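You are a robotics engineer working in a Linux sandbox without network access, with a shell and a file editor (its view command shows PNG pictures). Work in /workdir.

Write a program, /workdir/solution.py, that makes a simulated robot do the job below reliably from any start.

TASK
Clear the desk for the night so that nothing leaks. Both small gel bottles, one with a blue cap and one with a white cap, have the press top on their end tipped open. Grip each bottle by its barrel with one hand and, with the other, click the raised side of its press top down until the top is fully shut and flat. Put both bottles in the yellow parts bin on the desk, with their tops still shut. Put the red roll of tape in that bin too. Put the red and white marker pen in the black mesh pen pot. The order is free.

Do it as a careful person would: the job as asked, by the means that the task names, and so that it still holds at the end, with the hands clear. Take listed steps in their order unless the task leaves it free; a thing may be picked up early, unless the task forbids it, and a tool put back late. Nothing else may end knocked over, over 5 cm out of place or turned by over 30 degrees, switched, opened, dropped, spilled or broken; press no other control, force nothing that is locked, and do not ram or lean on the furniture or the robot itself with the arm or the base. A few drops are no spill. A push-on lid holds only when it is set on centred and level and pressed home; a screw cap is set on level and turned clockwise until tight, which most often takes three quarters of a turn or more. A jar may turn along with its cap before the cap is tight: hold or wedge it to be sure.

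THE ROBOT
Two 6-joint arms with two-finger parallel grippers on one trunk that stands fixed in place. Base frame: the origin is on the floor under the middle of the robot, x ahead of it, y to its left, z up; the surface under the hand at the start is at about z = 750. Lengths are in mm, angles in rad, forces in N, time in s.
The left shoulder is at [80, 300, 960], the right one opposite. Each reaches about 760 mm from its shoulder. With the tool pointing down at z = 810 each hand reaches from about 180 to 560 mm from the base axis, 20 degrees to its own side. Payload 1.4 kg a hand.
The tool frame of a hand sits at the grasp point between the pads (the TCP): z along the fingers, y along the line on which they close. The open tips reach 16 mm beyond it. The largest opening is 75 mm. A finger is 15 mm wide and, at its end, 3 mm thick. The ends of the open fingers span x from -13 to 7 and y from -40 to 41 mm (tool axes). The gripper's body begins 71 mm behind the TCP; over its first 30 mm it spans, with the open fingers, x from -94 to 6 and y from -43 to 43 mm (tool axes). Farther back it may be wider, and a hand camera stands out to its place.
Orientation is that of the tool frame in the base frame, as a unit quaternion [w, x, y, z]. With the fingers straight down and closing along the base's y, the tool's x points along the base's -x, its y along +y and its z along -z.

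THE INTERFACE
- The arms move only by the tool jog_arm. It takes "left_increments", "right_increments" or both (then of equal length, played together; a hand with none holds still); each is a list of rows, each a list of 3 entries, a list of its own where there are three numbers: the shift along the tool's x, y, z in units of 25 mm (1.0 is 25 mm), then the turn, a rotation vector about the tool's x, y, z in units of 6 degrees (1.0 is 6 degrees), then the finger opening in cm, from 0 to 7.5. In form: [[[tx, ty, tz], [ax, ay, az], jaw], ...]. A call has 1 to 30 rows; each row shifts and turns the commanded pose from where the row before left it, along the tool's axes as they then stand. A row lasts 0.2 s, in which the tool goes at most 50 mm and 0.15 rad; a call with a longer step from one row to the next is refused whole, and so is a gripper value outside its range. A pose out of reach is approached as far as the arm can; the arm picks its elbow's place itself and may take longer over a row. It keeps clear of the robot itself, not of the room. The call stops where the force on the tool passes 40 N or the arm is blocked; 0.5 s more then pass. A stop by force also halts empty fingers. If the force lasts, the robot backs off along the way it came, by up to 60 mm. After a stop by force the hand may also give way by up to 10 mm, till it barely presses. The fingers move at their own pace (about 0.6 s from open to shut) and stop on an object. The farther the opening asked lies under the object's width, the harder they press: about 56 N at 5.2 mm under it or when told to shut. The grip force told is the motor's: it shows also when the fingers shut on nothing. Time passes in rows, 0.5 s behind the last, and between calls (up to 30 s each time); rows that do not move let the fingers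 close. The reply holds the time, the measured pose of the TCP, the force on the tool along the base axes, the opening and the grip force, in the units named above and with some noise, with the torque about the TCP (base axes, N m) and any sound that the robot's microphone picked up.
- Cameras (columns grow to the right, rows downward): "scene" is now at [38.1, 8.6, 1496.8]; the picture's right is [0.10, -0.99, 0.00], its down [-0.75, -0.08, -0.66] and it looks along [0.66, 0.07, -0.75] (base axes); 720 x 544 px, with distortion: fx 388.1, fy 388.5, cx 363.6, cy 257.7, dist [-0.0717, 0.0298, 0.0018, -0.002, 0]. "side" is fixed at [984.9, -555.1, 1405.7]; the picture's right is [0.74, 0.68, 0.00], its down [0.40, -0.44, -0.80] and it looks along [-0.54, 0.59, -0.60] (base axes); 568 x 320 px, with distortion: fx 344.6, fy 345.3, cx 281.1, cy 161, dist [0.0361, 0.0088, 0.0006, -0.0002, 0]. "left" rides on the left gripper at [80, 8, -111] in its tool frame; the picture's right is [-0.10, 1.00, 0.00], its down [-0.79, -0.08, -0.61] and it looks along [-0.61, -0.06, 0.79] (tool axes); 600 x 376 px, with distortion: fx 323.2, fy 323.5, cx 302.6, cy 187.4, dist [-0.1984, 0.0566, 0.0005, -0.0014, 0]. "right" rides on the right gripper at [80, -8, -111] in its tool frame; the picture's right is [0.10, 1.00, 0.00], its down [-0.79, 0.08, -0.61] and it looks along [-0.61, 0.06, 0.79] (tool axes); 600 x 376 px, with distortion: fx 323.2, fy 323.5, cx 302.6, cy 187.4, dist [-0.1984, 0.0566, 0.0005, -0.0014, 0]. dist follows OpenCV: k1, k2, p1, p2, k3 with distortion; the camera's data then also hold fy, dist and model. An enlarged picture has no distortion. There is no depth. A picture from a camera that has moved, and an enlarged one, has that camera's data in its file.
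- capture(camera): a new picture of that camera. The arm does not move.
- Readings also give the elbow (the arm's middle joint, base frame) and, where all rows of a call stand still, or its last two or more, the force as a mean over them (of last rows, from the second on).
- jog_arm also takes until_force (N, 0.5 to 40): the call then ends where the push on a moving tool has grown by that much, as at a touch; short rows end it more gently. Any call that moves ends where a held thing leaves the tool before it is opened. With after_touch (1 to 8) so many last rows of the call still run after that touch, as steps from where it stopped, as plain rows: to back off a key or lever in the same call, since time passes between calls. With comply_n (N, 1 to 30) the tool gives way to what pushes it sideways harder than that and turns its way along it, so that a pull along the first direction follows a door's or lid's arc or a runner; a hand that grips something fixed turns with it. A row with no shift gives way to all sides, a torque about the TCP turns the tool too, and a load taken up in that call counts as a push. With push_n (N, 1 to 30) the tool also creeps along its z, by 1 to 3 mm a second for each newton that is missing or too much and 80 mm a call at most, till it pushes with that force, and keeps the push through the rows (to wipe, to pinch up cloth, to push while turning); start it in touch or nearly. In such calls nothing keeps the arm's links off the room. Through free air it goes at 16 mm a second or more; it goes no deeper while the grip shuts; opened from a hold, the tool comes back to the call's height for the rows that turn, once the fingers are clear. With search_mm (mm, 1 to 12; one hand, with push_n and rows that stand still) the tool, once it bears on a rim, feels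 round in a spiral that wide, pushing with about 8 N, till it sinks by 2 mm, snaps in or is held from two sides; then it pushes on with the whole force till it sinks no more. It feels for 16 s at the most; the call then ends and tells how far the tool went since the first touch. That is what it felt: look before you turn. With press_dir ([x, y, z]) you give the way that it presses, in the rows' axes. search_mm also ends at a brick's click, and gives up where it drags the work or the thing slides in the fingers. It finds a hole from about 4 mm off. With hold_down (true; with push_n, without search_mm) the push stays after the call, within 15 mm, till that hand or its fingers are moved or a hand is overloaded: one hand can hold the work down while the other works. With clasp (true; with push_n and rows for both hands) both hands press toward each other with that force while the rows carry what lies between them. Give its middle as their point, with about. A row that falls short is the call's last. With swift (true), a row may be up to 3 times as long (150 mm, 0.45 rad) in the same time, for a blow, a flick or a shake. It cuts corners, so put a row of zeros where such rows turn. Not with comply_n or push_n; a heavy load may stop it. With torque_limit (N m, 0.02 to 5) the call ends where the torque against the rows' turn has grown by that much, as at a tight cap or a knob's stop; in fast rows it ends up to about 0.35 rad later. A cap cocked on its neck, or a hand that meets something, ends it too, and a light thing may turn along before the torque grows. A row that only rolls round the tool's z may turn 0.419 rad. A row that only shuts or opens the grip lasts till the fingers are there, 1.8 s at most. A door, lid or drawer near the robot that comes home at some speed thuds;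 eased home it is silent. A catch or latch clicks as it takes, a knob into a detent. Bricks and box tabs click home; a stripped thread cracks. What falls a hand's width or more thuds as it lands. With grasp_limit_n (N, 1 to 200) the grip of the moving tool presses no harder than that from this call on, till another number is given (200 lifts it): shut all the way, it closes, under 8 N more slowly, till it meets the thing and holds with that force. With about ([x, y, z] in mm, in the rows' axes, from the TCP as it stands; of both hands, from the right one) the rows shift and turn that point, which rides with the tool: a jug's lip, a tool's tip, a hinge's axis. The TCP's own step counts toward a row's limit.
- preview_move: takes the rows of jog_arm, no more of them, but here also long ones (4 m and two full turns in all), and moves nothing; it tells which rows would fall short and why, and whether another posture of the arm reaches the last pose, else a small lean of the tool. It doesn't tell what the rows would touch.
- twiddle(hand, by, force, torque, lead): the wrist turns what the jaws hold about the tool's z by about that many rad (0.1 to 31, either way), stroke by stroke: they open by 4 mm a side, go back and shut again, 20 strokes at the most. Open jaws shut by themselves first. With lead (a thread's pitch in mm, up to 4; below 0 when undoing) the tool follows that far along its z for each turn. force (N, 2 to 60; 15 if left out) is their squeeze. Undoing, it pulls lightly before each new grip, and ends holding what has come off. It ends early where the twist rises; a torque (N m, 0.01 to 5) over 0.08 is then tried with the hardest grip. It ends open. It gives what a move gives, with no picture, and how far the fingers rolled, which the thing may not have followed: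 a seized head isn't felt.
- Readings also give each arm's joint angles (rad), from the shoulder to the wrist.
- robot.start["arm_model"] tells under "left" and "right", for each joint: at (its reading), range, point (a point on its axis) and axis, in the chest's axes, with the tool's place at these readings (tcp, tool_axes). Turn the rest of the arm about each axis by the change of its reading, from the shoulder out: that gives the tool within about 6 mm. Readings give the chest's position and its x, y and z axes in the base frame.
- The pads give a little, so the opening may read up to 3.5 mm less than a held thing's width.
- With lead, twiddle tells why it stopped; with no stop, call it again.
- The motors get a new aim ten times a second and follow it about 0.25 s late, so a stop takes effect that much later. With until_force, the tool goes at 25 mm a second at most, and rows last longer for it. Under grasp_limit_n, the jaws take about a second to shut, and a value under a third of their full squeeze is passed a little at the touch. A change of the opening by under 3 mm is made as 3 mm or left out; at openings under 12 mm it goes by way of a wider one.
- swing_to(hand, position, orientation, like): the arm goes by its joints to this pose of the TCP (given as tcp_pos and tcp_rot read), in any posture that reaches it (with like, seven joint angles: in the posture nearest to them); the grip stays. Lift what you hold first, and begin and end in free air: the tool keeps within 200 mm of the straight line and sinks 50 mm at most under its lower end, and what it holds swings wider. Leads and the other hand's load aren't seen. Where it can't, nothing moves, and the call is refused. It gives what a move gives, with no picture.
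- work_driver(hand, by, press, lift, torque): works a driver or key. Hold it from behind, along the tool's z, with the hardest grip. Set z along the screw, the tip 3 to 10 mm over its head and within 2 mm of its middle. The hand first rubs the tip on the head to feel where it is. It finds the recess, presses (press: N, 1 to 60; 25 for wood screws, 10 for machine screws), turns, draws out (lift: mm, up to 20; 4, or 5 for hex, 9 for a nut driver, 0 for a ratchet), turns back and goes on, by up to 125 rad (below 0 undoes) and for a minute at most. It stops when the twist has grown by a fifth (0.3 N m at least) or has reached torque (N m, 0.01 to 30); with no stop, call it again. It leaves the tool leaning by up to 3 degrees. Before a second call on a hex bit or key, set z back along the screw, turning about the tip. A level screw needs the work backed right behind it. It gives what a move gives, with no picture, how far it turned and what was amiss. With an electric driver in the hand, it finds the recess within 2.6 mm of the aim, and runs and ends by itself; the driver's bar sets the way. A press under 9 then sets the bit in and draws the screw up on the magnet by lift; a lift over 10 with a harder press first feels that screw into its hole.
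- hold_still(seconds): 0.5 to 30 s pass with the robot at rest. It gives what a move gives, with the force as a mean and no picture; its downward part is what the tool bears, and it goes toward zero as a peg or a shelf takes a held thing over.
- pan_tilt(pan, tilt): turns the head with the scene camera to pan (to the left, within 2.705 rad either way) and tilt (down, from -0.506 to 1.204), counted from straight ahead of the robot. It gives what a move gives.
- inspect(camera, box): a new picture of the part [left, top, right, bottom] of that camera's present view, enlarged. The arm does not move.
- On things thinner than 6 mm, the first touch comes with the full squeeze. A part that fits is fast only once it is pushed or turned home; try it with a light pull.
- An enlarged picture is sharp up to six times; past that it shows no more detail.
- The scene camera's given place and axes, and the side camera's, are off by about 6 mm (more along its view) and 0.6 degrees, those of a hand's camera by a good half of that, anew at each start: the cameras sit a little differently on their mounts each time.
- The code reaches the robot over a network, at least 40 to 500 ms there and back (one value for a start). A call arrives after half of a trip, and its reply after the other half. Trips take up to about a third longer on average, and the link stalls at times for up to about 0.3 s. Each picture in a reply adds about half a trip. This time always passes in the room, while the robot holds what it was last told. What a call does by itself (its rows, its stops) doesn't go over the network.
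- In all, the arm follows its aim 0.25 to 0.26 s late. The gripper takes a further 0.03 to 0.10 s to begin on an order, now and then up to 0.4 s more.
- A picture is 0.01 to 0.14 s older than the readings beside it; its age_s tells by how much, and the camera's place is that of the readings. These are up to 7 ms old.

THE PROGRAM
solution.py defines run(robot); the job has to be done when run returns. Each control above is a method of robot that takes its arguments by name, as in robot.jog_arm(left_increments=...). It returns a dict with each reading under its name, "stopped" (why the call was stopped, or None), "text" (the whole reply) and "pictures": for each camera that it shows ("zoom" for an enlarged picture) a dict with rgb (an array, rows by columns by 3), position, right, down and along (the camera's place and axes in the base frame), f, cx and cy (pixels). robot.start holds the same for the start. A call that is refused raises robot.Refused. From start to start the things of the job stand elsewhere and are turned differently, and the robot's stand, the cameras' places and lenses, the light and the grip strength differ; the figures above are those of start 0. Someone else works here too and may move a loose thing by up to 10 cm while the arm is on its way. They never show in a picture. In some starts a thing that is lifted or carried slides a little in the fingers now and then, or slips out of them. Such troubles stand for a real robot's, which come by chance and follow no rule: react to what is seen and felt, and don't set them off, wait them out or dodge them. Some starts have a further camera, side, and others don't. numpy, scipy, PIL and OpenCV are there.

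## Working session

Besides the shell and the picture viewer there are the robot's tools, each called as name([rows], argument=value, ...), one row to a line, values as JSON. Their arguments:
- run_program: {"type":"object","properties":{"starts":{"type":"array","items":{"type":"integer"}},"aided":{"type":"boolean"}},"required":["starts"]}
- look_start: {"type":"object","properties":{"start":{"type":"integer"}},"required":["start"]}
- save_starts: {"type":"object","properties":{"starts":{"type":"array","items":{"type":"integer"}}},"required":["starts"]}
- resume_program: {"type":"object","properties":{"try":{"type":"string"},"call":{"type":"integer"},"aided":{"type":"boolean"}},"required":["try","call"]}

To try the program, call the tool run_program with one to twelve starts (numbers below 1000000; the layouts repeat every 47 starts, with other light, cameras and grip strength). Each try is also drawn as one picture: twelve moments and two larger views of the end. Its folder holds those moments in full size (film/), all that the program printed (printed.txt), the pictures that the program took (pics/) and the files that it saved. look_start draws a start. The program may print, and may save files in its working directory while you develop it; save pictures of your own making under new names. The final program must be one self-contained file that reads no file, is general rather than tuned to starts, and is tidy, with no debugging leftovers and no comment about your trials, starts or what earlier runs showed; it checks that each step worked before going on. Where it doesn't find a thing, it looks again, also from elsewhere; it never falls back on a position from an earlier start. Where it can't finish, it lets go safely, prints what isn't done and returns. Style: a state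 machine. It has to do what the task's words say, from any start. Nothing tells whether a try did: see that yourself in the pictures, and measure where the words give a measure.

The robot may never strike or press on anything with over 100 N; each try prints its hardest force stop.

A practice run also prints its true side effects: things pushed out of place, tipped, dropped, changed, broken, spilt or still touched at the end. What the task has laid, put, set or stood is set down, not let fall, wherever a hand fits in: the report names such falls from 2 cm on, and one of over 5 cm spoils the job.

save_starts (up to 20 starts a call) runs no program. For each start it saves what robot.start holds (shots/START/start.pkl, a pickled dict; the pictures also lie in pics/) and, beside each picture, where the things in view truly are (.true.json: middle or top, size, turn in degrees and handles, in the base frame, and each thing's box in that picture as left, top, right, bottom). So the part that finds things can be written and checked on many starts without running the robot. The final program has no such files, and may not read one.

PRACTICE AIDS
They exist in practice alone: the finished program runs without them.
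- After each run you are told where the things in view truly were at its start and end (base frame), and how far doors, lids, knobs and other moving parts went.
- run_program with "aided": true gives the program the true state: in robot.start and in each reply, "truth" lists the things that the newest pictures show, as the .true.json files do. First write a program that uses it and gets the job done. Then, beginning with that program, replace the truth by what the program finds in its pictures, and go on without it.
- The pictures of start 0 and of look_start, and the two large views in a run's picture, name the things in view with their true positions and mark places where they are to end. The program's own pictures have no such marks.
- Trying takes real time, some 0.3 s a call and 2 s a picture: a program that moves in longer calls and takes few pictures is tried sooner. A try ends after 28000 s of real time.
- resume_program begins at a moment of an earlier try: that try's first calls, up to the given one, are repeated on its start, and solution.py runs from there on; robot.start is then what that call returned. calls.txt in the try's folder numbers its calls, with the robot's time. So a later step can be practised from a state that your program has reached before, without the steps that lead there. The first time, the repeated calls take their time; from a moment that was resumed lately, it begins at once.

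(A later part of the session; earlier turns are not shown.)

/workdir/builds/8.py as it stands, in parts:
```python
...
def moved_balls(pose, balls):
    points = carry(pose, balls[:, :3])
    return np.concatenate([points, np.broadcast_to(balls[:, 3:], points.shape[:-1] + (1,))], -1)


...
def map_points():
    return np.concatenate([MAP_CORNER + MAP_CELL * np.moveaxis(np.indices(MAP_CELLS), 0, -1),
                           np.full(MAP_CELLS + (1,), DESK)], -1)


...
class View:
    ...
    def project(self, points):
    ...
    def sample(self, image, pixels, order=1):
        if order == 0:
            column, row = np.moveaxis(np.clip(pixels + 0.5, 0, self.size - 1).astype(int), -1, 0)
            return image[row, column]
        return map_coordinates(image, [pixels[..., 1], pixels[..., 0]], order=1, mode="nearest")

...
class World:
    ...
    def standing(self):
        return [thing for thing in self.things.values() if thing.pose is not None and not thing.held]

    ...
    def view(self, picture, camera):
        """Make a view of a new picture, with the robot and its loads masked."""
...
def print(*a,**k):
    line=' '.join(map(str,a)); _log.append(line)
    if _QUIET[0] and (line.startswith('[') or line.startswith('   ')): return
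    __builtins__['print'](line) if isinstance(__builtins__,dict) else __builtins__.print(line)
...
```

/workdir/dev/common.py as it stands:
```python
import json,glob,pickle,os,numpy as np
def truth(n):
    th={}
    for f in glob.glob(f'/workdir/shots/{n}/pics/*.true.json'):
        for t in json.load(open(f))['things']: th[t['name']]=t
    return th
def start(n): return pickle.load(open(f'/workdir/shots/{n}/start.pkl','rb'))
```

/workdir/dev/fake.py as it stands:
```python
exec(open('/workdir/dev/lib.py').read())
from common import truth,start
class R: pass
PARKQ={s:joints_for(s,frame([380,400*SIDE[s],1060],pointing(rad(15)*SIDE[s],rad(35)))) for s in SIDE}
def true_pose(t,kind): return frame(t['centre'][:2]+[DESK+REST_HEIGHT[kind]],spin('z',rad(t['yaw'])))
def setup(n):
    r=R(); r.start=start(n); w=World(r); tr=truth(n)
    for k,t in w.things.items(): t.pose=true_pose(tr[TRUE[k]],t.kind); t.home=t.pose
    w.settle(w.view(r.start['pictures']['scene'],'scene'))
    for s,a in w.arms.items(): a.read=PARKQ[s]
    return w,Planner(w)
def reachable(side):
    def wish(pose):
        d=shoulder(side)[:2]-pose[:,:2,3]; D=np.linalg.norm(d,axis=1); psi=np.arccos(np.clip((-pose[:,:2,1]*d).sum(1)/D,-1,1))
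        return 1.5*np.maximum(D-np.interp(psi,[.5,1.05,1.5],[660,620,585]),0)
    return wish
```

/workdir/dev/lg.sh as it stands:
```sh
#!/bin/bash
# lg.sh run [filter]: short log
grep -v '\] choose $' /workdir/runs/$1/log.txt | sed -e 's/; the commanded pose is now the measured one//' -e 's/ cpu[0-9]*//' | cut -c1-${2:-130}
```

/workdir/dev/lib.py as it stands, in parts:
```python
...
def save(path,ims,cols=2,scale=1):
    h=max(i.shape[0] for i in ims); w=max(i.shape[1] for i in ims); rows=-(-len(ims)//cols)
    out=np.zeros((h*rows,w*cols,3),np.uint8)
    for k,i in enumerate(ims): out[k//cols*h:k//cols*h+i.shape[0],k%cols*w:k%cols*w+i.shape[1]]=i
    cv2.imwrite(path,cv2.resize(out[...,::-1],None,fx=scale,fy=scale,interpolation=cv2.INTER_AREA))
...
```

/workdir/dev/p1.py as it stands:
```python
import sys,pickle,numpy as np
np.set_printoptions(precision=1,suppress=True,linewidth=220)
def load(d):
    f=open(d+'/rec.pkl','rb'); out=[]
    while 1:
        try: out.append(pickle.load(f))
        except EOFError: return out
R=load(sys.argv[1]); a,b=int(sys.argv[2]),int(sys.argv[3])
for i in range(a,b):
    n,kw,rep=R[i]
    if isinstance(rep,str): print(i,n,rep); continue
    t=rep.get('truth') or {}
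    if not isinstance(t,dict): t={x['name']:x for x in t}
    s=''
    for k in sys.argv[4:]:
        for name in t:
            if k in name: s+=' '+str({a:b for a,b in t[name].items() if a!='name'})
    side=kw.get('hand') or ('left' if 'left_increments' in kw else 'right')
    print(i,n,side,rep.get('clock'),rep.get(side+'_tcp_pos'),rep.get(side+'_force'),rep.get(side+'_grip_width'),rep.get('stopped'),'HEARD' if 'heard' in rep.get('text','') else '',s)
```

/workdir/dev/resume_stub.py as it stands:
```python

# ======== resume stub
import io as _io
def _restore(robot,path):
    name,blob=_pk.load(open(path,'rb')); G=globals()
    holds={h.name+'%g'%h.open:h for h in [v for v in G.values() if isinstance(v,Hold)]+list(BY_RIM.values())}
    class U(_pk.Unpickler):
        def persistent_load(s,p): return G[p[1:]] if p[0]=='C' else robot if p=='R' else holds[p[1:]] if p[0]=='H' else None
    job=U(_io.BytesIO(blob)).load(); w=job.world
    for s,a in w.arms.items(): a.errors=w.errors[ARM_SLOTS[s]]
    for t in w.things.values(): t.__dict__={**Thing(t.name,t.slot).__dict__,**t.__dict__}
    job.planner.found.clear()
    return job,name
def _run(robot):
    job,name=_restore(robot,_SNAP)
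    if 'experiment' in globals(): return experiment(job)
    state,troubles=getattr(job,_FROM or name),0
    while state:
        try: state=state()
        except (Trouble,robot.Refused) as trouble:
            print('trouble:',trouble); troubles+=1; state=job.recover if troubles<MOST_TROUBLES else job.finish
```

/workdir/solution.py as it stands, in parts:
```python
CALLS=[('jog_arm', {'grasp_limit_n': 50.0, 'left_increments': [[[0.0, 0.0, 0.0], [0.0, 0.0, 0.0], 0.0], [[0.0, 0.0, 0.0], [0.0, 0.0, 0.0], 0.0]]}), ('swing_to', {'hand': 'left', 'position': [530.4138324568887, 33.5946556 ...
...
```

```bash
cd /workdir; python3 dev/p1.py runs/017_start5 186 192 'hand gel' | cut -c1-330 | sed 's/; the commanded pose is now the measured one//; s/.size.*yaw/yaw/'; python3 dev/p1.py runs/022_start6 316 322 'hand gel' | sed 's/; the commanded pose is now the measured one//; s/.size.*yaw/yaw/' | cut -c1-230; python3 dev/p1.py runs/022_start6 61 67 'tape' | sed 's/; the commanded pose is now the measured one//; s/.size.*yaw/yaw/'| cut -c1-230; python3 - <<'EOF'
import json
t=json.load(open('/workdir/shots/17/pics/000_scene.true.json'))
t=t if isinstance(t,list) else t.get('things',t)
for x in (t if isinstance(t,list) else t.values()):
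    if 'gel' in str(x)[:60] or 'top' in str(x)[:40]: print(x)
EOF
```

```text
316 swing_to right 460.6 [706.3, -85.3, 839.9] [0.7, 0.2, -1.9] 47.5 None   {'centre': [706.0, -83.0, 794.0], yaw': -97.0, 'tilt': 0, 'foot_top_z': [750.0, 839.0]}
317 jog_arm right 462.8 [706.8, -84.7, 843.8] [7.1, 3.5, 0.0] 22.5 None   {'centre': [707.0, -83.0, 795.0], yaw': -97.0, 'tilt': 1, 'foot_top_z': [750.0, 839.0]}
318 swing_to right 463.6 [704.7, -86.0, 854.2] [0.3, 0.9, -2.7] 22.5 None   {'centre': [704.0, -84.0, 804.0], yaw': -97.0, 'tilt': 1, 'foot_top_z': [760.0, 849.0]}
319 swing_to right 464.4 [704.8, -85.8, 867.5] [0.1, 0.9, -2.2] 22.5 None   {'centre': [704.0, -84.0, 818.0], yaw': -97.0, 'tilt': 1, 'foot_top_z': [773.0, 862.0]}
320 jog_arm right 466.4 [646.3, 21.9, 876.6] [1.5, 0.4, -2.3] 8.4 stopped in row 5 (right hand): the held thing left the tool   {'centre': [658.0, -7.0, 795.0], yaw': -104.0, 'tilt': 5, 'foot_top_z': [750.0, 841.0]}
321 swing_to right 467.1 [646.2, 21.1, 875.6] [-0.7, -0.5, 0.9] 0.8 None   {'centre': [662.0, -8.0, 795.0], yaw': -104.0, 'tilt': 1, 'foot_top_z': [750.0, 839.0]}
61 swing_to left 131.8 [472.4, 231.4, 780.7] [-4.3, 0.2, 2.6] 40.2 None   {'centre': [473.0, 209.0, 759.0], yaw': 97.0, 'tilt': 0, 'foot_top_z': [750.0, 769.0]}
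62 swing_to left 132.6 [473.1, 230.5, 781.6] [3.6, 0.0, -2.4] 40.2 None   {'centre': [473.0, 209.0, 759.0], yaw': 97.0, 'tilt': 0, 'foot_top_z': [750.0, 769.0]}
63 jog_arm left 134.6 [473.3, 230.2, 781.8] [2.1, -0.2, -0.1] 15.1 None   {'centre': [472.0, 210.0, 760.0], yaw': 93.0, 'tilt': 0, 'foot_top_z': [750.0, 769.0]}
64 swing_to left 135.4 [472.7, 229.8, 795.0] [-0.4, 2.2, -4.6] 16.2 None   {'centre': [476.0, 209.0, 759.0], yaw': 102.0, 'tilt': 0, 'foot_top_z': [750.0, 769.0]}
65 swing_to left 136.1 [472.6, 230.4, 794.5] [-0.3, -0.1, 0.0] 0.0 stopped (left hand): the held thing left the tool   {'centre': [476.0, 209.0, 759.0], yaw': 102.0, 'tilt': 0, 'foot_top_z': [750.0, 769.0]}
66 swing_to left 136.9 [472.6, 230.4, 794.5] [0.1, 0.8, 0.7] 0.0 None   {'centre': [476.0, 209.0, 759.0], yaw': 102.0, 'tilt': 0, 'foot_top_z': [750.0, 769.0]}
{'name': 'hand gel bottle', 'centre': [614.0, -90.0, 794.0], 'size': [38.0, 25.0, 89.0], 'yaw': 10.0, 'tilt': 0, 'foot_top_z': [750.0, 839.0], 'box': [389, 276, 400, 299]}
{'name': 'blue press top', 'centre': [615.0, -90.0, 850.0], 'handles': [[616.0, -97.0, 849.0]], 'moves': 'turns', 'axis': [0.98, 0.18, 0.0], 'pivot': [614.0, -90.0, 849.0], 'now': 20.0, 'shut_open': [0.0, 20.0], 'box': [393, 270, 400, 275]}
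{'name': 'nearly empty gel bottle', 'centre': [553.0, 174.0, 794.0], 'size': [38.0, 25.0, 89.0], 'yaw': -91.0, 'tilt': 0, 'foot_top_z': [750.0, 839.0], 'box': [292, 296, 310, 317]}
{'name': 'white press top', 'centre': [553.0, 174.0, 850.0], 'handles': [[546.0, 174.0, 849.0]], 'moves': 'turns', 'axis': [-0.01, -1.0, 0.0], 'pivot': [553.0, 174.0, 849.0], 'now': 20.0, 'shut_open': [0.0, 20.0], 'box': [293, 288, 301, 296]}
{'name': 'white gel bottle cap', 'centre': [553.0, 174.0, 836.0], 'size': [23.0, 23.0, 20.0], 'yaw': -91.0, 'tilt': 0, 'foot_top_z': [826.0, 846.0], 'box': [293, 288, 303, 301]}Traceback (most recent call last):
  File "/workdir/dev/p1.py", line 8, in <module>
    R=load(sys.argv[1]); a,b=int(sys.argv[2]),int(sys.argv[3])
  File "/workdir/dev/p1.py", line 4, in load
    f=open(d+'/rec.pkl','rb'); out=[]
FileNotFoundError: [Errno 2] No such file or directory: 'runs/017_start5/rec.pkl'
```

```bash
cd /workdir && ls runs/017_start5 runs/017_start5/film; grep -n -A14 'def back_off\|def recover' runs/017_start5/solution.py | head -50; grep -A14 'left the tool' runs/017_start5/printed.txt | cut -c1-140 | tail -22; sed -n 186,194p runs/017_start5/calls.txt
```

```text
runs/017_start5:
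calls.txt
film
film.png
pics
printed.txt
solution.py

runs/017_start5/film:
00_0s.png
01_25s.png
02_57s.png
03_79s.png
04_131s.png
05_161s.png
06_215s.png
07_263s.png
08_332s.png
09_392s.png
10_498s.png
11_554s.png
1932:    def recover(self):
1933-        """Set down or give up what is held, back the hands off, and start over from what is seen."""
1934-        for thing in self.things.values():
1935-            arm = thing.holder
1936-            if arm and HELD_WIDTH[thing.kind][0] < arm.width < HELD_WIDTH[thing.kind][1]:
1937-                spot = OnDesk(self.world, lambda poses: 0.2 * distance_from(MIDDLE, poses))
1938-                self.plan = self.planner.move(arm.side, thing, spot, held=True, effort=2)
1939-                if self.plan.cost < IMPOSSIBLE:
1940-                    return self.transport
1941-            if arm:
1942-                thing.holder = thing.pose = None
1943-                self.searches = 0
1944-        for arm in sorted(self.arms.values(), key=lambda arm: -arm.pose[2, 3]):
1945-            if arm.pose[2, 3] < DESK + 160:
1946-                arm.fingers(min(arm.width + 18, 75))
      [190] stopped: stopped in row 6 (left hand): the held thing left the tool; the commanded pose is now the measured one
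[188-191 t354 cpu0] transport wh:-3,6 ta:-6,6 ma:-3,5/1 po:-5,3 bi:-5,5/1 w0.0
trouble: the left arm was stopped: stopped in row 6 (left hand): the held thing left the tool; the commanded pose is now the measured one
[191-193 t358 cpu0] recover bl:? wh:-3,6 ta:-6,6 ma:-3,5/1 po:-5,3 bi:-5,5/1 w0.0
[193-194 t358 cpu1] review bl:? wh:-3,6 ta:-6,6 ma:-3,5/1 po:-5,3 bi:-5,5/1
[194-194 t358 cpu0] choose 
[194-217 t410 cpu4] search bl:? wh:-2,6 ta:-5,6 ma:-2,5/1 po:-5,3 bi:-4,5/1
[217-217 t410 cpu0] choose 
[217-240 t461 cpu4] search bl:? wh:-1,7 ta:-5,7 ma:-1,5/1 po:-4,4 bi:-4,5/1
[240-240 t461 cpu0] choose 
[240-263 t516 cpu4] search bl:? wh:-1,7 ta:-5,7 ma:-2,6/1 po:-5,4 bi:-4,6/1
[263-263 t516 cpu1] choose Move right marker cost 47 at [584.3 -64.1] -> InPot [430.2 122.3 823.2]
[263-266 t522 cpu1] approach bl:? wh:-1,7 ta:-5,7 ma:-2,6/1 po:-5,4 bi:-4,6/1 w41.9
[266-273 t530 cpu0] grip bl:? wh:-1,7 ta:-5,7 po:-5,4 bi:-4,6/1 w16.0
[273-277 t536 cpu1] transport bl:? wh:-1,8 ta:-5,7 po:-5,4 bi:-4,6/1 w15.7
[277-285 t546 cpu1] set_down bl:? wh:-1,8 ta:-5,7 ma:6,11,z3 po:-5,4 bi:-4,6/1 w35.8
[285-288 t554 cpu1] review bl:? wh:-1,8 ta:-5,7 ma:6,11,z3 po:-5,4 bi:-4,6/1
186 345.7 s jog_arm
187 346.4 s jog_arm
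188 349.2 s jog_arm
189 350.4 s jog_arm
190 352.8 s jog_arm
191 353.6 s swing_to
192 357.2 s jog_arm
193 357.9 s swing_to
194 358.0 s inspect
```

```bash
cd /workdir && python3 - <<'EOF'
import pickle,numpy as np
from scipy.spatial.transform import Rotation
def load(d):
    f=open(d+'/rec.pkl','rb'); out=[]
    while 1:
        try: out.append(pickle.load(f))
        except EOFError: return out
R=load('runs/029_start17')
kw=R[172][1]; w,x,y,z=kw['orientation']; print(Rotation.from_quat([x,y,z,w]).as_matrix().round(2))
low=lambda d:('swing_to',{**kw,'position':[kw['position'][0],kw['position'][1],kw['position'][2]-d]})
calls=[low(15),low(32)]+[(n,k) for n,k,_ in R[173:177]]
open('solution.py','w').write('''CALLS=%r
def run(robot):
    for n,kw in CALLS+[('hold_still',{'seconds':2})]*2:
        r=getattr(robot,n)(**kw); t=r['truth']; t=t if isinstance(t,dict) else {x['name']:x for x in t}
        b=t.get('hand gel bottle',{})
        print(n,r['clock'],r['left_tcp_pos'],r['left_grip_width'],r['left_gripper_force'],r['stopped'],b.get('centre'),b.get('tilt'),b.get('yaw'))
'''%(calls,))
EOF
```

```text
[[-0.29  0.9   0.32]
 [ 0.64  0.43 -0.64]
 [-0.71  0.02 -0.7 ]]
```

resume_program(try="029_start17", call=172, aided=true)

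```text
start 17: the program ran to its end; ended at 293 s after 8 calls; force stops 0; side effects: parts bin was pushed out of place; gel bottle/cap is still touched; gel bottle disc is still touched; picture: runs/031_start17/film.png
truly, at the start (base frame, mm): hand gel bottle middle [614.0, -90.0, 794.0], turned 10.0 degrees; blue press top middle [615.0, -90.0, 850.0], turned to 20.0 degrees (shut 0.0, open 20.0); parts bin middle [781.0, 158.0, 812.0], turned 133.0 degrees; nearly empty gel bottle middle [553.0, 174.0, 794.0], turned -91.0 degrees; white press top middle [553.0, 174.0, 850.0], turned to 20.0 degrees (shut 0.0, open 20.0); insulating tape middle [496.0, 79.0, 759.0], turned -98.0 degrees; marker pen middle [718.0, -23.0, 759.0], turned -23.0 degrees; pen pot middle [593.0, 293.0, 799.0], turned 149.0 degrees; rechargeable battery middle [430.0, 400.0, 778.0], turned 140.0 degrees; rechargeable battery middle [404.0, 426.0, 778.0], turned 103.0 degrees; rechargeable battery middle [455.0, 426.0, 778.0], turned 29.0 degrees; rechargeable battery middle [379.0, 451.0, 778.0], turned 66.0 degrees; battery rack middle [417.0, 438.0, 761.0], turned -45.0 degrees; rechargeable battery middle [430.0, 451.0, 778.0], turned -8.0 degrees; rechargeable battery middle [404.0, 477.0, 778.0], turned -45.0 degrees; white gel bottle cap middle [553.0, 174.0, 836.0], turned -91.0 degrees
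truly, at the end (base frame, mm): hand gel bottle middle [614.0, 123.0, 922.0], turned 135.0 degrees; blue press top middle [617.0, 127.0, 977.0], turned to -0.0 degrees (shut 0.0, open 20.0); parts bin middle [702.0, 151.0, 812.0], turned 91.0 degrees; nearly empty gel bottle middle [553.0, 174.0, 794.0], turned -91.0 degrees; white press top middle [553.0, 174.0, 850.0], turned to 20.0 degrees (shut 0.0, open 20.0); insulating tape middle [664.0, 160.0, 763.0], turned -92.0 degrees; marker pen middle [718.0, -23.0, 759.0], turned -23.0 degrees; pen pot middle [593.0, 293.0, 799.0], turned 149.0 degrees; gel bottle cap middle [616.0, 126.0, 963.0], turned 135.0 degrees; white gel bottle cap middle [553.0, 174.0, 836.0], turned -91.0 degrees; large steel washer middle [696.0, 413.0, 752.0], turned -45.0 degrees; rechargeable battery middle [430.0, 400.0, 778.0], turned 140.0 degrees; rechargeable battery middle [455.0, 426.0, 778.0], turned 29.0 degrees; rechargeable battery middle [404.0, 426.0, 778.0], turned 103.0 degrees; rechargeable battery middle [430.0, 451.0, 778.0], turned -8.0 degrees; battery rack middle [417.0, 438.0, 761.0], turned -45.0 degrees
truly, parts that move: blue press top turns from 0 (shut) to 20 (open) degrees: 20 at the start, 0 to 20 on the way, -0 at the end; white press top turns from 0 (shut) to 20 (open) degrees: 20 at the start, 20 to 20 on the way, 20 at the end
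swing_to 279.6 [535.1, 33.2, 843.5] 47.7 0.2 None [523.0, 33.0, 794.0] 0 112.0
swing_to 280.5 [533.8, 33.0, 825.2] 47.7 0.2 None [523.0, 33.0, 794.0] 0 112.0
jog_arm 283.2 [533.5, 32.9, 823.9] 23.9 16.6 None [528.0, 36.0, 795.0] 1 112.0
swing_to 284.1 [526.5, 37.3, 849.3] 22.0 5.2 None [516.0, 38.0, 796.0] 5 113.0
swing_to 284.9 [526.3, 37.1, 863.5] 21.4 16.2 None [516.0, 38.0, 810.0] 5 113.0
jog_arm 287.6 [625.5, 126.5, 974.2] 21.3 16.0 None [614.0, 123.0, 922.0] 5 135.0
hold_still 290.2 [625.7, 126.9, 974.3] 21.3 16.2 None [614.0, 123.0, 922.0] 5 135.0
hold_still 292.9 [625.7, 126.9, 974.3] 21.3 16.1 None [614.0, 123.0, 922.0] 5 135.0
```

```bash
cd /workdir && cat > dev/exp_slip.py <<'EOF'
import pickle,sys,numpy as np
def load(d):
    f=open(d+'/rec.pkl','rb'); out=[]
    while 1:
        try: out.append(pickle.load(f))
        except EOFError: return out
R=load('runs/029_start17')
open('solution.py','w').write('''KW=%r
DEEP=%s
import numpy as np
from scipy.spatial.transform import Rotation
def run(robot):
    w,x,y,z=KW['orientation']; up=Rotation.from_quat([x,y,z,w]).as_matrix()[2]
    def show(n,r):
        t=r['truth']; t=t if isinstance(t,dict) else {x['name']:x for x in t}
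        b=t.get('hand gel bottle',{})
        print(n,r['clock'],r['left_tcp_pos'],r['left_grip_width'],(r['stopped'] or '')[:20],b.get('centre'),b.get('tilt'))
        return r['stopped']
    def rows(d,n,jaw): return [[(up*d/n/25).tolist(),[0,0,0],jaw]]*n
    p=KW['position']
    robot.swing_to(**{**KW,'position':[p[0]-4,p[1]+1,p[2]-DEEP]})
    for k in range(8):
        robot.swing_to(**{**KW,'position':[p[0]-4,p[1]+1,p[2]-DEEP]})
        robot.jog_arm(left_increments=rows(0,2,0),grasp_limit_n=30)
        if show('up',robot.jog_arm(left_increments=rows(40,4,0)+rows(150,4,0))): break
        if show('down',robot.jog_arm(left_increments=rows(-40,2,0)+rows(40,2,0)+rows(-150,4,0)+rows(-40,6,0))): break
        robot.jog_arm(left_increments=rows(0,2,4.8))
    show('end',robot.hold_still(seconds=2))
'''%(R[172][1],sys.argv[1]))
EOF
python3 dev/exp_slip.py 42
```

```text
(no output)
```

resume_program(try="029_start17", call=172, aided=true)

```text
start 17: the program ran to its end; ended at 365 s after 42 calls; force stops 0; side effects: parts bin was pushed out of place; picture: runs/032_start17/film.png
truly, at the start (base frame, mm): hand gel bottle middle [614.0, -90.0, 794.0], turned 10.0 degrees; blue press top middle [615.0, -90.0, 850.0], turned to 20.0 degrees (shut 0.0, open 20.0); parts bin middle [781.0, 158.0, 812.0], turned 133.0 degrees; nearly empty gel bottle middle [553.0, 174.0, 794.0], turned -91.0 degrees; white press top middle [553.0, 174.0, 850.0], turned to 20.0 degrees (shut 0.0, open 20.0); insulating tape middle [496.0, 79.0, 759.0], turned -98.0 degrees; marker pen middle [718.0, -23.0, 759.0], turned -23.0 degrees; pen pot middle [593.0, 293.0, 799.0], turned 149.0 degrees; rechargeable battery middle [430.0, 400.0, 778.0], turned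 140.0 degrees; rechargeable battery middle [404.0, 426.0, 778.0], turned 103.0 degrees; rechargeable battery middle [455.0, 426.0, 778.0], turned 29.0 degrees; rechargeable battery middle [379.0, 451.0, 778.0], turned 66.0 degrees; battery rack middle [417.0, 438.0, 761.0], turned -45.0 degrees; rechargeable battery middle [430.0, 451.0, 778.0], turned -8.0 degrees; rechargeable battery middle [404.0, 477.0, 778.0], turned -45.0 degrees; white gel bottle cap middle [553.0, 174.0, 836.0], turned -91.0 degrees
truly, at the end (base frame, mm): hand gel bottle middle [594.0, 37.0, 762.0], turned 121.0 degrees; blue press top middle [642.0, 65.0, 762.0], turned to 0.0 degrees (shut 0.0, open 20.0); parts bin middle [702.0, 151.0, 812.0], turned 91.0 degrees; nearly empty gel bottle middle [553.0, 174.0, 794.0], turned -91.0 degrees; white press top middle [553.0, 174.0, 850.0], turned to 20.0 degrees (shut 0.0, open 20.0); marker pen middle [718.0, -23.0, 759.0], turned -23.0 degrees; pen pot middle [593.0, 293.0, 799.0], turned 149.0 degrees; gel bottle cap middle [630.0, 58.0, 762.0], turned 121.0 degrees; white gel bottle cap middle [553.0, 174.0, 836.0], turned -91.0 degrees; rechargeable battery middle [430.0, 400.0, 778.0], turned 140.0 degrees; rechargeable battery middle [455.0, 426.0, 778.0], turned 29.0 degrees; rechargeable battery middle [404.0, 426.0, 778.0], turned 103.0 degrees; large steel washer middle [696.0, 413.0, 752.0], turned -45.0 degrees; battery rack middle [417.0, 438.0, 761.0], turned -45.0 degrees; rechargeable battery middle [430.0, 451.0, 778.0], turned -8.0 degrees; rechargeable battery middle [379.0, 451.0, 778.0], turned 66.0 degrees
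truly, parts that move: blue press top turns from 0 (shut) to 20 (open) degrees: 20 at the start, 0 to 20 on the way, 0 at the end; white press top turns from 0 (shut) to 20 (open) degrees: 20 at the start, 20 to 20 on the way, 20 at the end
up 284.8 [527.4, 37.2, 983.5] 24.1  [522.0, 36.0, 963.0] 3
down 288.3 [528.8, 33.7, 814.1] 24.1  [524.0, 34.0, 795.0] 1
up 294.9 [527.1, 37.4, 983.5] 22.4  [522.0, 35.0, 944.0] 1
down 298.3 [533.2, 29.6, 832.1] 22.2  [530.0, 29.0, 795.0] 2
up 304.8 [526.0, 37.1, 982.3] 24.1  [523.0, 31.0, 960.0] 2
down 308.2 [529.3, 33.6, 817.7] 24.1  [528.0, 28.0, 795.0] 2
up 314.6 [525.8, 36.3, 983.4] 24.1  [524.0, 29.0, 963.0] 2
down 318.1 [529.0, 34.0, 814.3] 24.1  [528.0, 27.0, 795.0] 2
up 325.0 [525.3, 36.7, 984.0] 22.2  [524.0, 29.0, 939.0] 7
down 328.5 [539.6, 26.1, 838.3] 22.2  [543.0, 18.0, 797.0] 12
up 335.7 [529.9, 34.0, 987.3] 0.0  [550.0, 11.0, 794.0] 0
down 339.1 [529.2, 33.6, 815.8] 0.0  [550.0, 11.0, 794.0] 0
up 346.6 [528.0, 35.5, 990.2] 0.0  [550.0, 11.0, 794.0] 0
down 350.0 [530.1, 33.0, 815.3] 0.0  [550.0, 11.0, 794.0] 0
up 357.2 [527.5, 36.2, 984.8] 0.0  [594.0, 37.0, 762.0] 90
down 360.7 [530.4, 33.5, 814.9] 0.0  [594.0, 37.0, 762.0] 90
end 364.6 [529.7, 33.1, 814.5] 47.8  [594.0, 37.0, 762.0] 90
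```

```bash
cd /workdir && cat > dev/h2.py <<'EOF'
# in-hand drift per carry: true centre in the (as read) tool frame, first vs later
import sys,pickle,numpy as np
from scipy.spatial.transform import Rotation
np.set_printoptions(precision=0,suppress=True,linewidth=220)
def load(d):
    f=open(d+'/rec.pkl','rb'); out=[]
    while 1:
        try: out.append(pickle.load(f))
        except EOFError: return out
N={'hand gel bottle':'bl','nearly empty gel bottle':'wh','insulating tape':'ta','marker pen':'ma'}
for d in sys.argv[1:]:
    R=load(d); cur={}; out=[]
    for i,(n,kw,rep) in enumerate(R):
        if isinstance(rep,str) or 'left_tcp_pos' not in rep: continue
        t=rep.get('truth') or {}; t=t if isinstance(t,dict) else {x['name']:x for x in t}
        for s in ('left','right'):
            w,x,y,z=rep[s+'_tcp_rot']; M=Rotation.from_quat([x,y,z,w]).as_matrix(); p=np.array(rep[s+'_tcp_pos'])
            held=rep[s+'_gripper_force']>6 and rep[s+'_grip_width']>10
            if held:
                if s not in cur:
                    k=min((k for k in N if k in t),key=lambda k:np.linalg.norm(t[k]['centre']-p),default=None)
                    if k: cur[s]=[k,i,[]]
                if s in cur and cur[s][0] in t: cur[s][2].append((M.T@(t[cur[s][0]]['centre']-p),t[cur[s][0]]['centre'][2],t[cur[s][0]]['tilt']))
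            elif s in cur:
                k,i0,L=cur.pop(s)
                if len(L)>1 and max(l[1] for l in L)-L[0][1]>8:
                    P=np.array([l[0] for l in L]); st=np.linalg.norm(np.diff(P,axis=0),axis=1)
                    out.append('%s@%d:%.0f/%.0f t%d%s'%(N[k],i0,np.linalg.norm(P[-1]-P[0]),st.max(),L[-1][2],' OUT' if rep.get('stopped') else ''))
    print(d[5:],' | '.join(out))
EOF
python3 dev/h2.py runs/029_* runs/028_* runs/022_start6
```

```text
029_start13 ta@58:5/6 t9 | wh@93:14/15 t1 | wh@157:15/11 t2 | bl@193:16/18 t0 | bl@259:1/1 t1 OUT | bl@285:2/2 t1 OUT | bl@309:16/14 t0 | ma@391:23/24 t89
029_start17 ta@62:1/3 t7 | bl@100:9/7 t2 | bl@173:2/1 t3 OUT | wh@298:1/3 t0 | wh@451:4/5 t2
029_start19 ta@61:3/3 t17 | wh@95:4/5 t2 | wh@205:5/6 t0 | wh@272:1/3 t0 | bl@310:2/2 t0 | bl@402:4/2 t0 | ma@463:3/3 t2 | ma@516:5/6 t90
029_start43 ta@38:1/2 t0 | wh@114:1/2 t1 | wh@146:3/2 t2 | wh@265:1/4 t1 | wh@292:3/4 t0 | ta@388:2/3 t3 | ta@415:3/4 t17 | wh@473:4/3 t2 | bl@540:7/6 t0
029_start45 ta@82:1/2 t1 | ta@111:2/6 t9 | wh@167:3/2 t1 | wh@234:8/5 t0 | bl@270:4/4 t0 | bl@367:3/3 t1 | ma@426:5/7 t83
029_start6 ta@59:13/12 t26 | wh@93:8/10 t1 | wh@155:4/8 t2 | bl@191:7/8 t0 | bl@399:4/3 t1 | bl@519:1/2 t1 | bl@623:1/1 t0 OUT | bl@644:8/8 t1 | ma@685:15/16 t88
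028_start10 ta@64:5/6 t14 | wh@98:11/12 t2 | wh@168:6/5 t0 | bl@208:4/4 t1 | bl@276:7/7 t1 | ma@336:7/9 t84
028_start11 ta@42:4/7 t22 | wh@78:8/7 t0 | wh@147:6/6 t2 | bl@185:10/10 t1 | bl@251:7/6 t1 | ma@302:7/7 t87
028_start13 ta@61:2/3 t1 | ta@90:4/7 t14
028_start33 ta@59:5/5 t12 | wh@94:1/2 t3 | wh@258:6/5 t1 | bl@296:3/3 t1 | bl@366:4/5 t1 | ma@423:4/7 t89
028_start41 ta@61:11/12 t24 | wh@99:8/10 t3 | wh@166:7/9 t1 | bl@201:4/3 t0 | bl@270:18/14 t1 | ma@332:9/9 t93
028_start9 ta@80:2/3 t11 | wh@116:4/5 t1 | wh@185:4/5 t1 | bl@220:3/3 t2 | bl@288:2/5 t1 | ma@389:5/5 t1 | ma@438:7/9 t94
022_start6 ta@92:8/8 t16 | wh@129:9/10 t0 | wh@216:2/3 t1 | wh@279:4/6 t1 | bl@317:1/1 t1 OUT | bl@353:3/5 t1 | bl@559:3/2 t0
```

```bash
cd /workdir && sed -e "s/out.append('%s@.*/out.append('%s@%d:%s'%(N[k],i0,','.join('%.0f'%(l[1]-L[-1][1]) for l in L[-5:-1])))/" dev/h2.py > dev/h3.py && python3 dev/h3.py runs/029_start{13,17,6} runs/022_start6 runs/028_start{41,11}
```

```text
029_start13 ta@58:47,12,15,10 | wh@93:34,34,12,4 | wh@157:62,37,13,9 | bl@193:33,11,13,6 | bl@259:-25,-14 | bl@285:-10 | bl@309:31,10,13,3 | ma@391:58,37,15,8
029_start17 ta@62:6,7,12,9 | bl@100:32,32,9,3 | bl@173:-21,-16 | wh@298:34,33,9,3 | wh@451:28,5,2,0
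029_start6 ta@59:37,9,12,5 | wh@93:32,34,14,6 | wh@155:31,5,0,0 | bl@191:29,6,0,0 | bl@399:36,34,14,6 | bl@519:32,33,12,5 | bl@623:-25,-15 | bl@644:33,9,12,5 | ma@685:57,35,11,4
022_start6 ta@92:37,9,11,11 | wh@129:35,32,16,5 | wh@216:35,35,13,6 | wh@279:71,42,12,6 | bl@317:-23,-14 | bl@353:32,31,15,0 | bl@559:36,35,15,8
028_start41 ta@61:16,16,13,4 | wh@99:9,8,10,3 | wh@166:70,44,12,6 | bl@201:30,32,11,4 | bl@270:7,8,10,5 | ma@332:31,8,10,13
028_start11 ta@42:60,30,10,4 | wh@78:32,33,15,5 | wh@147:6,8,1,0 | bl@185:27,34,13,2 | bl@251:8,10,10,11 | ma@302:56,31,13,5
```

```bash
cd /workdir; cat dev/replay.py dev/snap.py dev/lib.py | cut -c1-200; ls runs/029_start17/pics | grep png | sed -n 28,50p | tr '\n' ' '
```

```text
# replay a recorded try offline: python3 dev/replay.py runs/NNN_startS [own]  (own: use the try's own source)
import sys,pickle,glob,os,numpy as np,cv2
def load(d):
    f=open(glob.glob(d+'/**/rec.pkl',recursive=True)[0],'rb'); out=[]; pics=sorted(glob.glob(d+'/pics/*.png'),key=lambda p:int(os.path.basename(p).split('_')[0])); pics=[p for p in pics if '/000_' not
    while 1:
        try: name,kw,rep=pickle.load(f)
        except EOFError: return out
        if isinstance(rep,dict) and rep.get('pictures'):
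            for k,p in rep['pictures'].items(): p['file']=d+'/pics/000_%s.png'%k if name=='start' else pics.pop(0); p['rgb']=cv2.imread(p['file'])[...,::-1].copy()
        out.append((name,kw,rep))
class End(BaseException): pass
class Replay:
    replay=1
    class Refused(Exception): pass
    def __init__(s,d,upto=10**9): s.log=load(d); s.start=s.log[0][2]; s.i=0; s.upto=upto
    def __getattr__(s,name):
        def call(**kw):
            s.i+=1
            if s.i>=len(s.log) or s.i>s.upto: raise End('end at %d'%s.i)
            n,k,rep=s.log[s.i]
            if n!=name: raise End('diverged at %d: %s, was %s'%(s.i,name,n))
            if isinstance(rep,str): raise s.Refused(rep)
            return rep
        return call
def replay(d,upto=10**9,src=None,pre=None):
    """returns (namespace, job)"""
    ns={}
    if src: exec(compile(open(src).read(),src,'exec'),ns)
    else:
        for f in sorted(glob.glob('/workdir/src/*.py'))+['/workdir/dev/hook.py']: exec(compile(open(f).read(),f,'exec'),ns)
    init=ns['Job'].__init__
    def keep(self,r): init(self,r); ns['job']=self
    ns['Job'].__init__=keep
    if pre: pre(ns)
    try: ns['run'](Replay(d,upto))
    except End as e: print(e)
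    return ns,ns['job']
if __name__=='__main__': replay(sys.argv[1],src=sys.argv[2] if len(sys.argv)>2 else None)
# snap.py run call build : replay a try up to a call and keep the job's state in dev/snaps/<run>_<call>.pkl
import sys,pickle,io,os; sys.path.insert(0,'/workdir/dev')
from replay import *
def dump(ns,job):
    class P(pickle.Pickler):
        def persistent_id(s,o):
            if isinstance(o,type) and ns.get(o.__name__) is o and o.__name__ not in('defaultdict',): return 'C'+o.__name__
            if type(o).__name__=='_Rec': return 'R'
            if type(o).__name__=='function' and '<' in o.__qualname__: return 'N'
            if type(o).__name__=='Hold': return 'H'+o.name+'%g'%o.open
    f=io.BytesIO(); P(f).dump(job); return f.getvalue()
d=sys.argv[1]; calls=sorted(map(int,sys.argv[2].split(',')))
os.makedirs('dev/snaps',exist_ok=True)
def pre(ns):
    J=ns['Job']
    for name in 'review choose approach grip transport set_down slide press let_go confirm read_labels search recover'.split():
        def w(f,name=name):
            def g(self):
                if self.robot.n in calls:
                    open('dev/snaps/%s_%d.pkl'%(os.path.basename(d),self.robot.n),'wb').write(pickle.dumps((name,dump(ns,self)))); print('saved',self.robot.n,name); calls.remove(self.robot.n)
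                    if not calls: raise End('done')
                return f(self)
            g.__name__=name; return g
        setattr(J,name,w(getattr(J,name)))
replay(d,src=sys.argv[3],pre=pre)
import sys,time,pickle,glob,os; sys.path.insert(0,'/workdir/dev')
for f in sorted(glob.glob('/workdir/src/*.py')): exec(compile(open(f).read(),f,'exec'))
np.set_printoptions(precision=1,suppress=True,linewidth=220); rad=np.radians
TRUE={'blue bottle':'hand gel bottle','white bottle':'nearly empty gel bottle','tape':'insulating tape','marker':'marker pen','pot':'pen pot','bin':'parts bin'}
def TH(t): return t if isinstance(t,dict) else {x['name']:x for x in t}
def draw(view,w,extra=()):
    im=(view.rgb.clip(0,1)*255).astype(np.uint8); im[view.open<.5]=im[view.open<.5]//2+np.array([0,0,60],np.uint8)
    for t in w.standing():
        if view.depth(t.pose[:3,3])<40: continue
        sp,n,c=outline(view,t.parts_at(t.pose),t.pose)
        for u,v in view.project(carry(t.pose,sp)):
            if abs(u)<3000 and abs(v)<3000: cv2.circle(im,(int(u+.5),int(v+.5)),1,(0,255,0) if t.seen else (255,0,255),-1)
    for parts,pose in extra:
        sp,n,c=outline(view,parts,pose)
        for u,v in view.project(carry(pose,sp)): cv2.circle(im,(int(u+.5),int(v+.5)),1,(0,255,255),-1)
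    return im
def save(path,ims,cols=2,scale=1):
    h=max(i.shape[0] for i in ims); w=max(i.shape[1] for i in ims); rows=-(-len(ims)//cols)
    out=np.zeros((h*rows,w*cols,3),np.uint8)
    for k,i in enumerate(ims): out[k//cols*h:k//cols*h+i.shape[0],k%cols*w:k%cols*w+i.shape[1]]=i
    cv2.imwrite(path,cv2.resize(out[...,::-1],None,fx=scale,fy=scale,interpolation=cv2.INTER_AREA))
def scatter(sets,xr,yr,title='',size=(400,300)):
    im=np.full((size[1],size[0],3),255,np.uint8); P=lambda x,y:(int((x-xr[0])/(xr[1]-xr[0])*size[0]),int((yr[1]-y)/(yr[1]-yr[0])*size[1]))
    for x in np.linspace(*xr,9): cv2.line(im,P(x,yr[0]),P(x,yr[1]),(120,120,120) if x==0 else (225,225,225)); cv2.putText(im,'%g'%x,P(x,yr[0]+.01*(yr[1]-yr[0])),0,.33,(0,0,0))
    for y in np.linspace(*yr,9): cv2.line(im,P(xr[0],y),P(xr[1],y),(120,120,120) if y==0 else (225,225,225)); cv2.putText(im,'%g'%y,P(xr[0],y),0,.33,(0,0,0))
    for k,(xs,ys) in enumerate(sets):
        for x,y in zip(xs,ys): cv2.circle(im,P(np.clip(x,*xr),np.clip(y,*yr)),2,[(220,0,0),(0,0,220),(0,150,0),(200,120,0),(150,0,150),(0,0,0)][k%6],-1)
    cv2.putText(im,title,(60,14),0,.45,(0,0,0)); return im
189_zoom.png 193_left.png 209_zoom.png 210_zoom.png 211_zoom.png 212_zoom.png 213_zoom.png 214_zoom.png 216_zoom.png 220_left.png 226_left.png 232_right.png 237_left.png 243_right.png 249_left.png 252_zoom.png 253_zoom.png 254_zoom.png 255_zoom.png 257_zoom.png 260_left.png 266_left.png 272_right.png 
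```

```bash
cd /workdir && dev/lg.sh 029_start43 150 | grep 'choose\|trouble' | cut -c1-130; tail -9 runs/029_start43/log.txt | cut -c1-140; (OMP_NUM_THREADS=1 python3 dev/snap.py runs/029_start17 182,593 builds/8.py > /tmp/s17.txt 2>&1 &); ls runs/029_start17/pics | grep png | awk -F_ '$1>=179 && $1<=217' | tr '\n' ' '; cat mkr.sh
```

```text
[27-27 t56] choose Move left wall tape cost 45 at [455.6  74.8] -> OnDesk [599.7  82.6 759.5]
[57-57 t121] choose Slide left rim pot cost 64 at [652.  259.7] -> [496.9  82.4]
[79-79 t179] choose Slide left rim bin cost 97 at [797.7 146.5] -> [637.1 217.5]
[104-104 t226] choose Move left cap white bottle cost 27 at [561.6  14.7] -> OnDesk [542.1  -9.8 794.5]
[135-135 t284] choose Move right cap white bottle cost 25 at [544.  -10.9] -> OnDesk [596.3   5.6 794.5]
[163-163 t347] choose Slide left rim bin cost 39 at [644.3 216.6] -> [792.4 213.3]
[185-185 t400] choose Slide left rim bin cost 46 at [795.6 210.1] -> [638.9 219.7]
[209-209 t445] choose Slide left rim bin cost 31 at [642.  213.9] -> [742.5 213.6]
[232-232 t502] choose Slide left rim bin cost 43 at [743.2 214.3] -> [638.5 212.8]
[253-253 t548] choose Move left cap white bottle cost 24 at [593.8  10.6] -> OnDesk [570.  -24.2 794.5]
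[282-282 t604] choose Move right cap white bottle cost 24 at [570.4 -25.7] -> OnDesk [603.4  -5.5 794.5]
[314-314 t670] choose Slide right rim pot cost 42 at [502.4  81.4] -> [534.3 -32.5]
[336-336 t718] choose Slide left rim bin cost 79 at [643.4 213.3] -> [606.1 197.8]
[357-357 t763] choose Slide left rim bin cost 62 at [605.6 202.4] -> [639.1 214.8]
[379-379 t820] choose Move left wall tape cost 128 at [603.1  81.2] -> OnDesk [450.   74.9 759.5]
[406-406 t858] choose Move left wall tape cost 76 at [454.3  68.6] -> InBin [595.6 210.9 770. ]
[438-438 t896] choose Slide left rim bin cost 76 at [638.5 209. ] -> [795.2 145.7]
[461-461 t937] choose Move right cap white bottle cost 76 at [603.   -4.8] -> OnDesk [442.3  71.7 794.5]
[491-491 t982] choose Station left barrel white bottle cost 44 at [444.6  68.5]
[529-529 t1034] choose Move right cap blue bottle cost 50 at [ 717.7 -159.1] -> OnDesk [503.5  84.8 794.5]
[560-560 t1083] choose Station left barrel blue bottle cost 81 at [504.7  86.9]
[615-615 t1153 cpu58] choose 
[615-615 t1153 cpu60] choose 
[615-615 t1153 cpu55] choose 
not done: put the blue bottle away
not done: put the white bottle away
not done: put the marker away
not done: put the pot back
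[615-615 t1153 cpu0] finish bl:-2,-0/1 wh:-4,-1/-0 ta:-2,8 ma:-3,0/0 po:-3,-1 bi:-5,-1/1
calls 615 pictures 79 clock 1152.7
189_zoom.png 193_left.png 209_zoom.png 210_zoom.png 211_zoom.png 212_zoom.png 213_zoom.png 214_zoom.png 216_zoom.png #!/bin/bash
# mkr.sh snap [experiment.py|-] [state]: build a solution.py that goes on from a snapshot
cd /workdir; cat src/*.py dev/hook.py dev/resume_stub.py > solution.py
echo "_SNAP='/workdir/dev/snaps/$1.pkl'; _FROM='$3'" >> solution.py
[ -n "$2" ] && [ "$2" != - ] && cat $2 >> solution.py
python3 -m py_compile solution.py && echo ok
```

```bash
cd /workdir && cat > dev/top.py <<'EOF'
# top.py N.. : rectified top view of a start with the things, the known desk (green) and clutter (red)
exec(open('/workdir/dev/fake.py').read())
ims=[]
for n in map(int,sys.argv[1:]):
    w,P=setup(n); v=w.view(start(n)['pictures']['scene'],'scene')
    pts=map_points(); im=(v.sample(v.rgb,v.project(pts),0).clip(0,1)*255*1.4).clip(0,255).astype(np.uint8)
    im=cv2.resize(im,None,fx=3,fy=3); big=lambda m:cv2.resize(m.astype(np.float32),None,fx=3,fy=3)
    im[np.abs(big(w.inland))<1.5]=(0,255,0); im[np.abs(big(w.clutter)-3)<1]=(255,0,0)
    for t in w.standing():
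        for b in moved_balls(t.pose,BALLS[t.kind]): cv2.circle(im,tuple(int(c) for c in ((b[:2]-MAP_CORNER)/MAP_CELL*3)[::-1]),int(b[3]*.75),(0,255,255),1)
    ims.append(np.ascontiguousarray(im[::-1,::-1][60:690,90:780]))
save('view/m.png',ims,2)
EOF
OMP_NUM_THREADS=1 python3 dev/top.py 43 17
```

```text
(no output)
```

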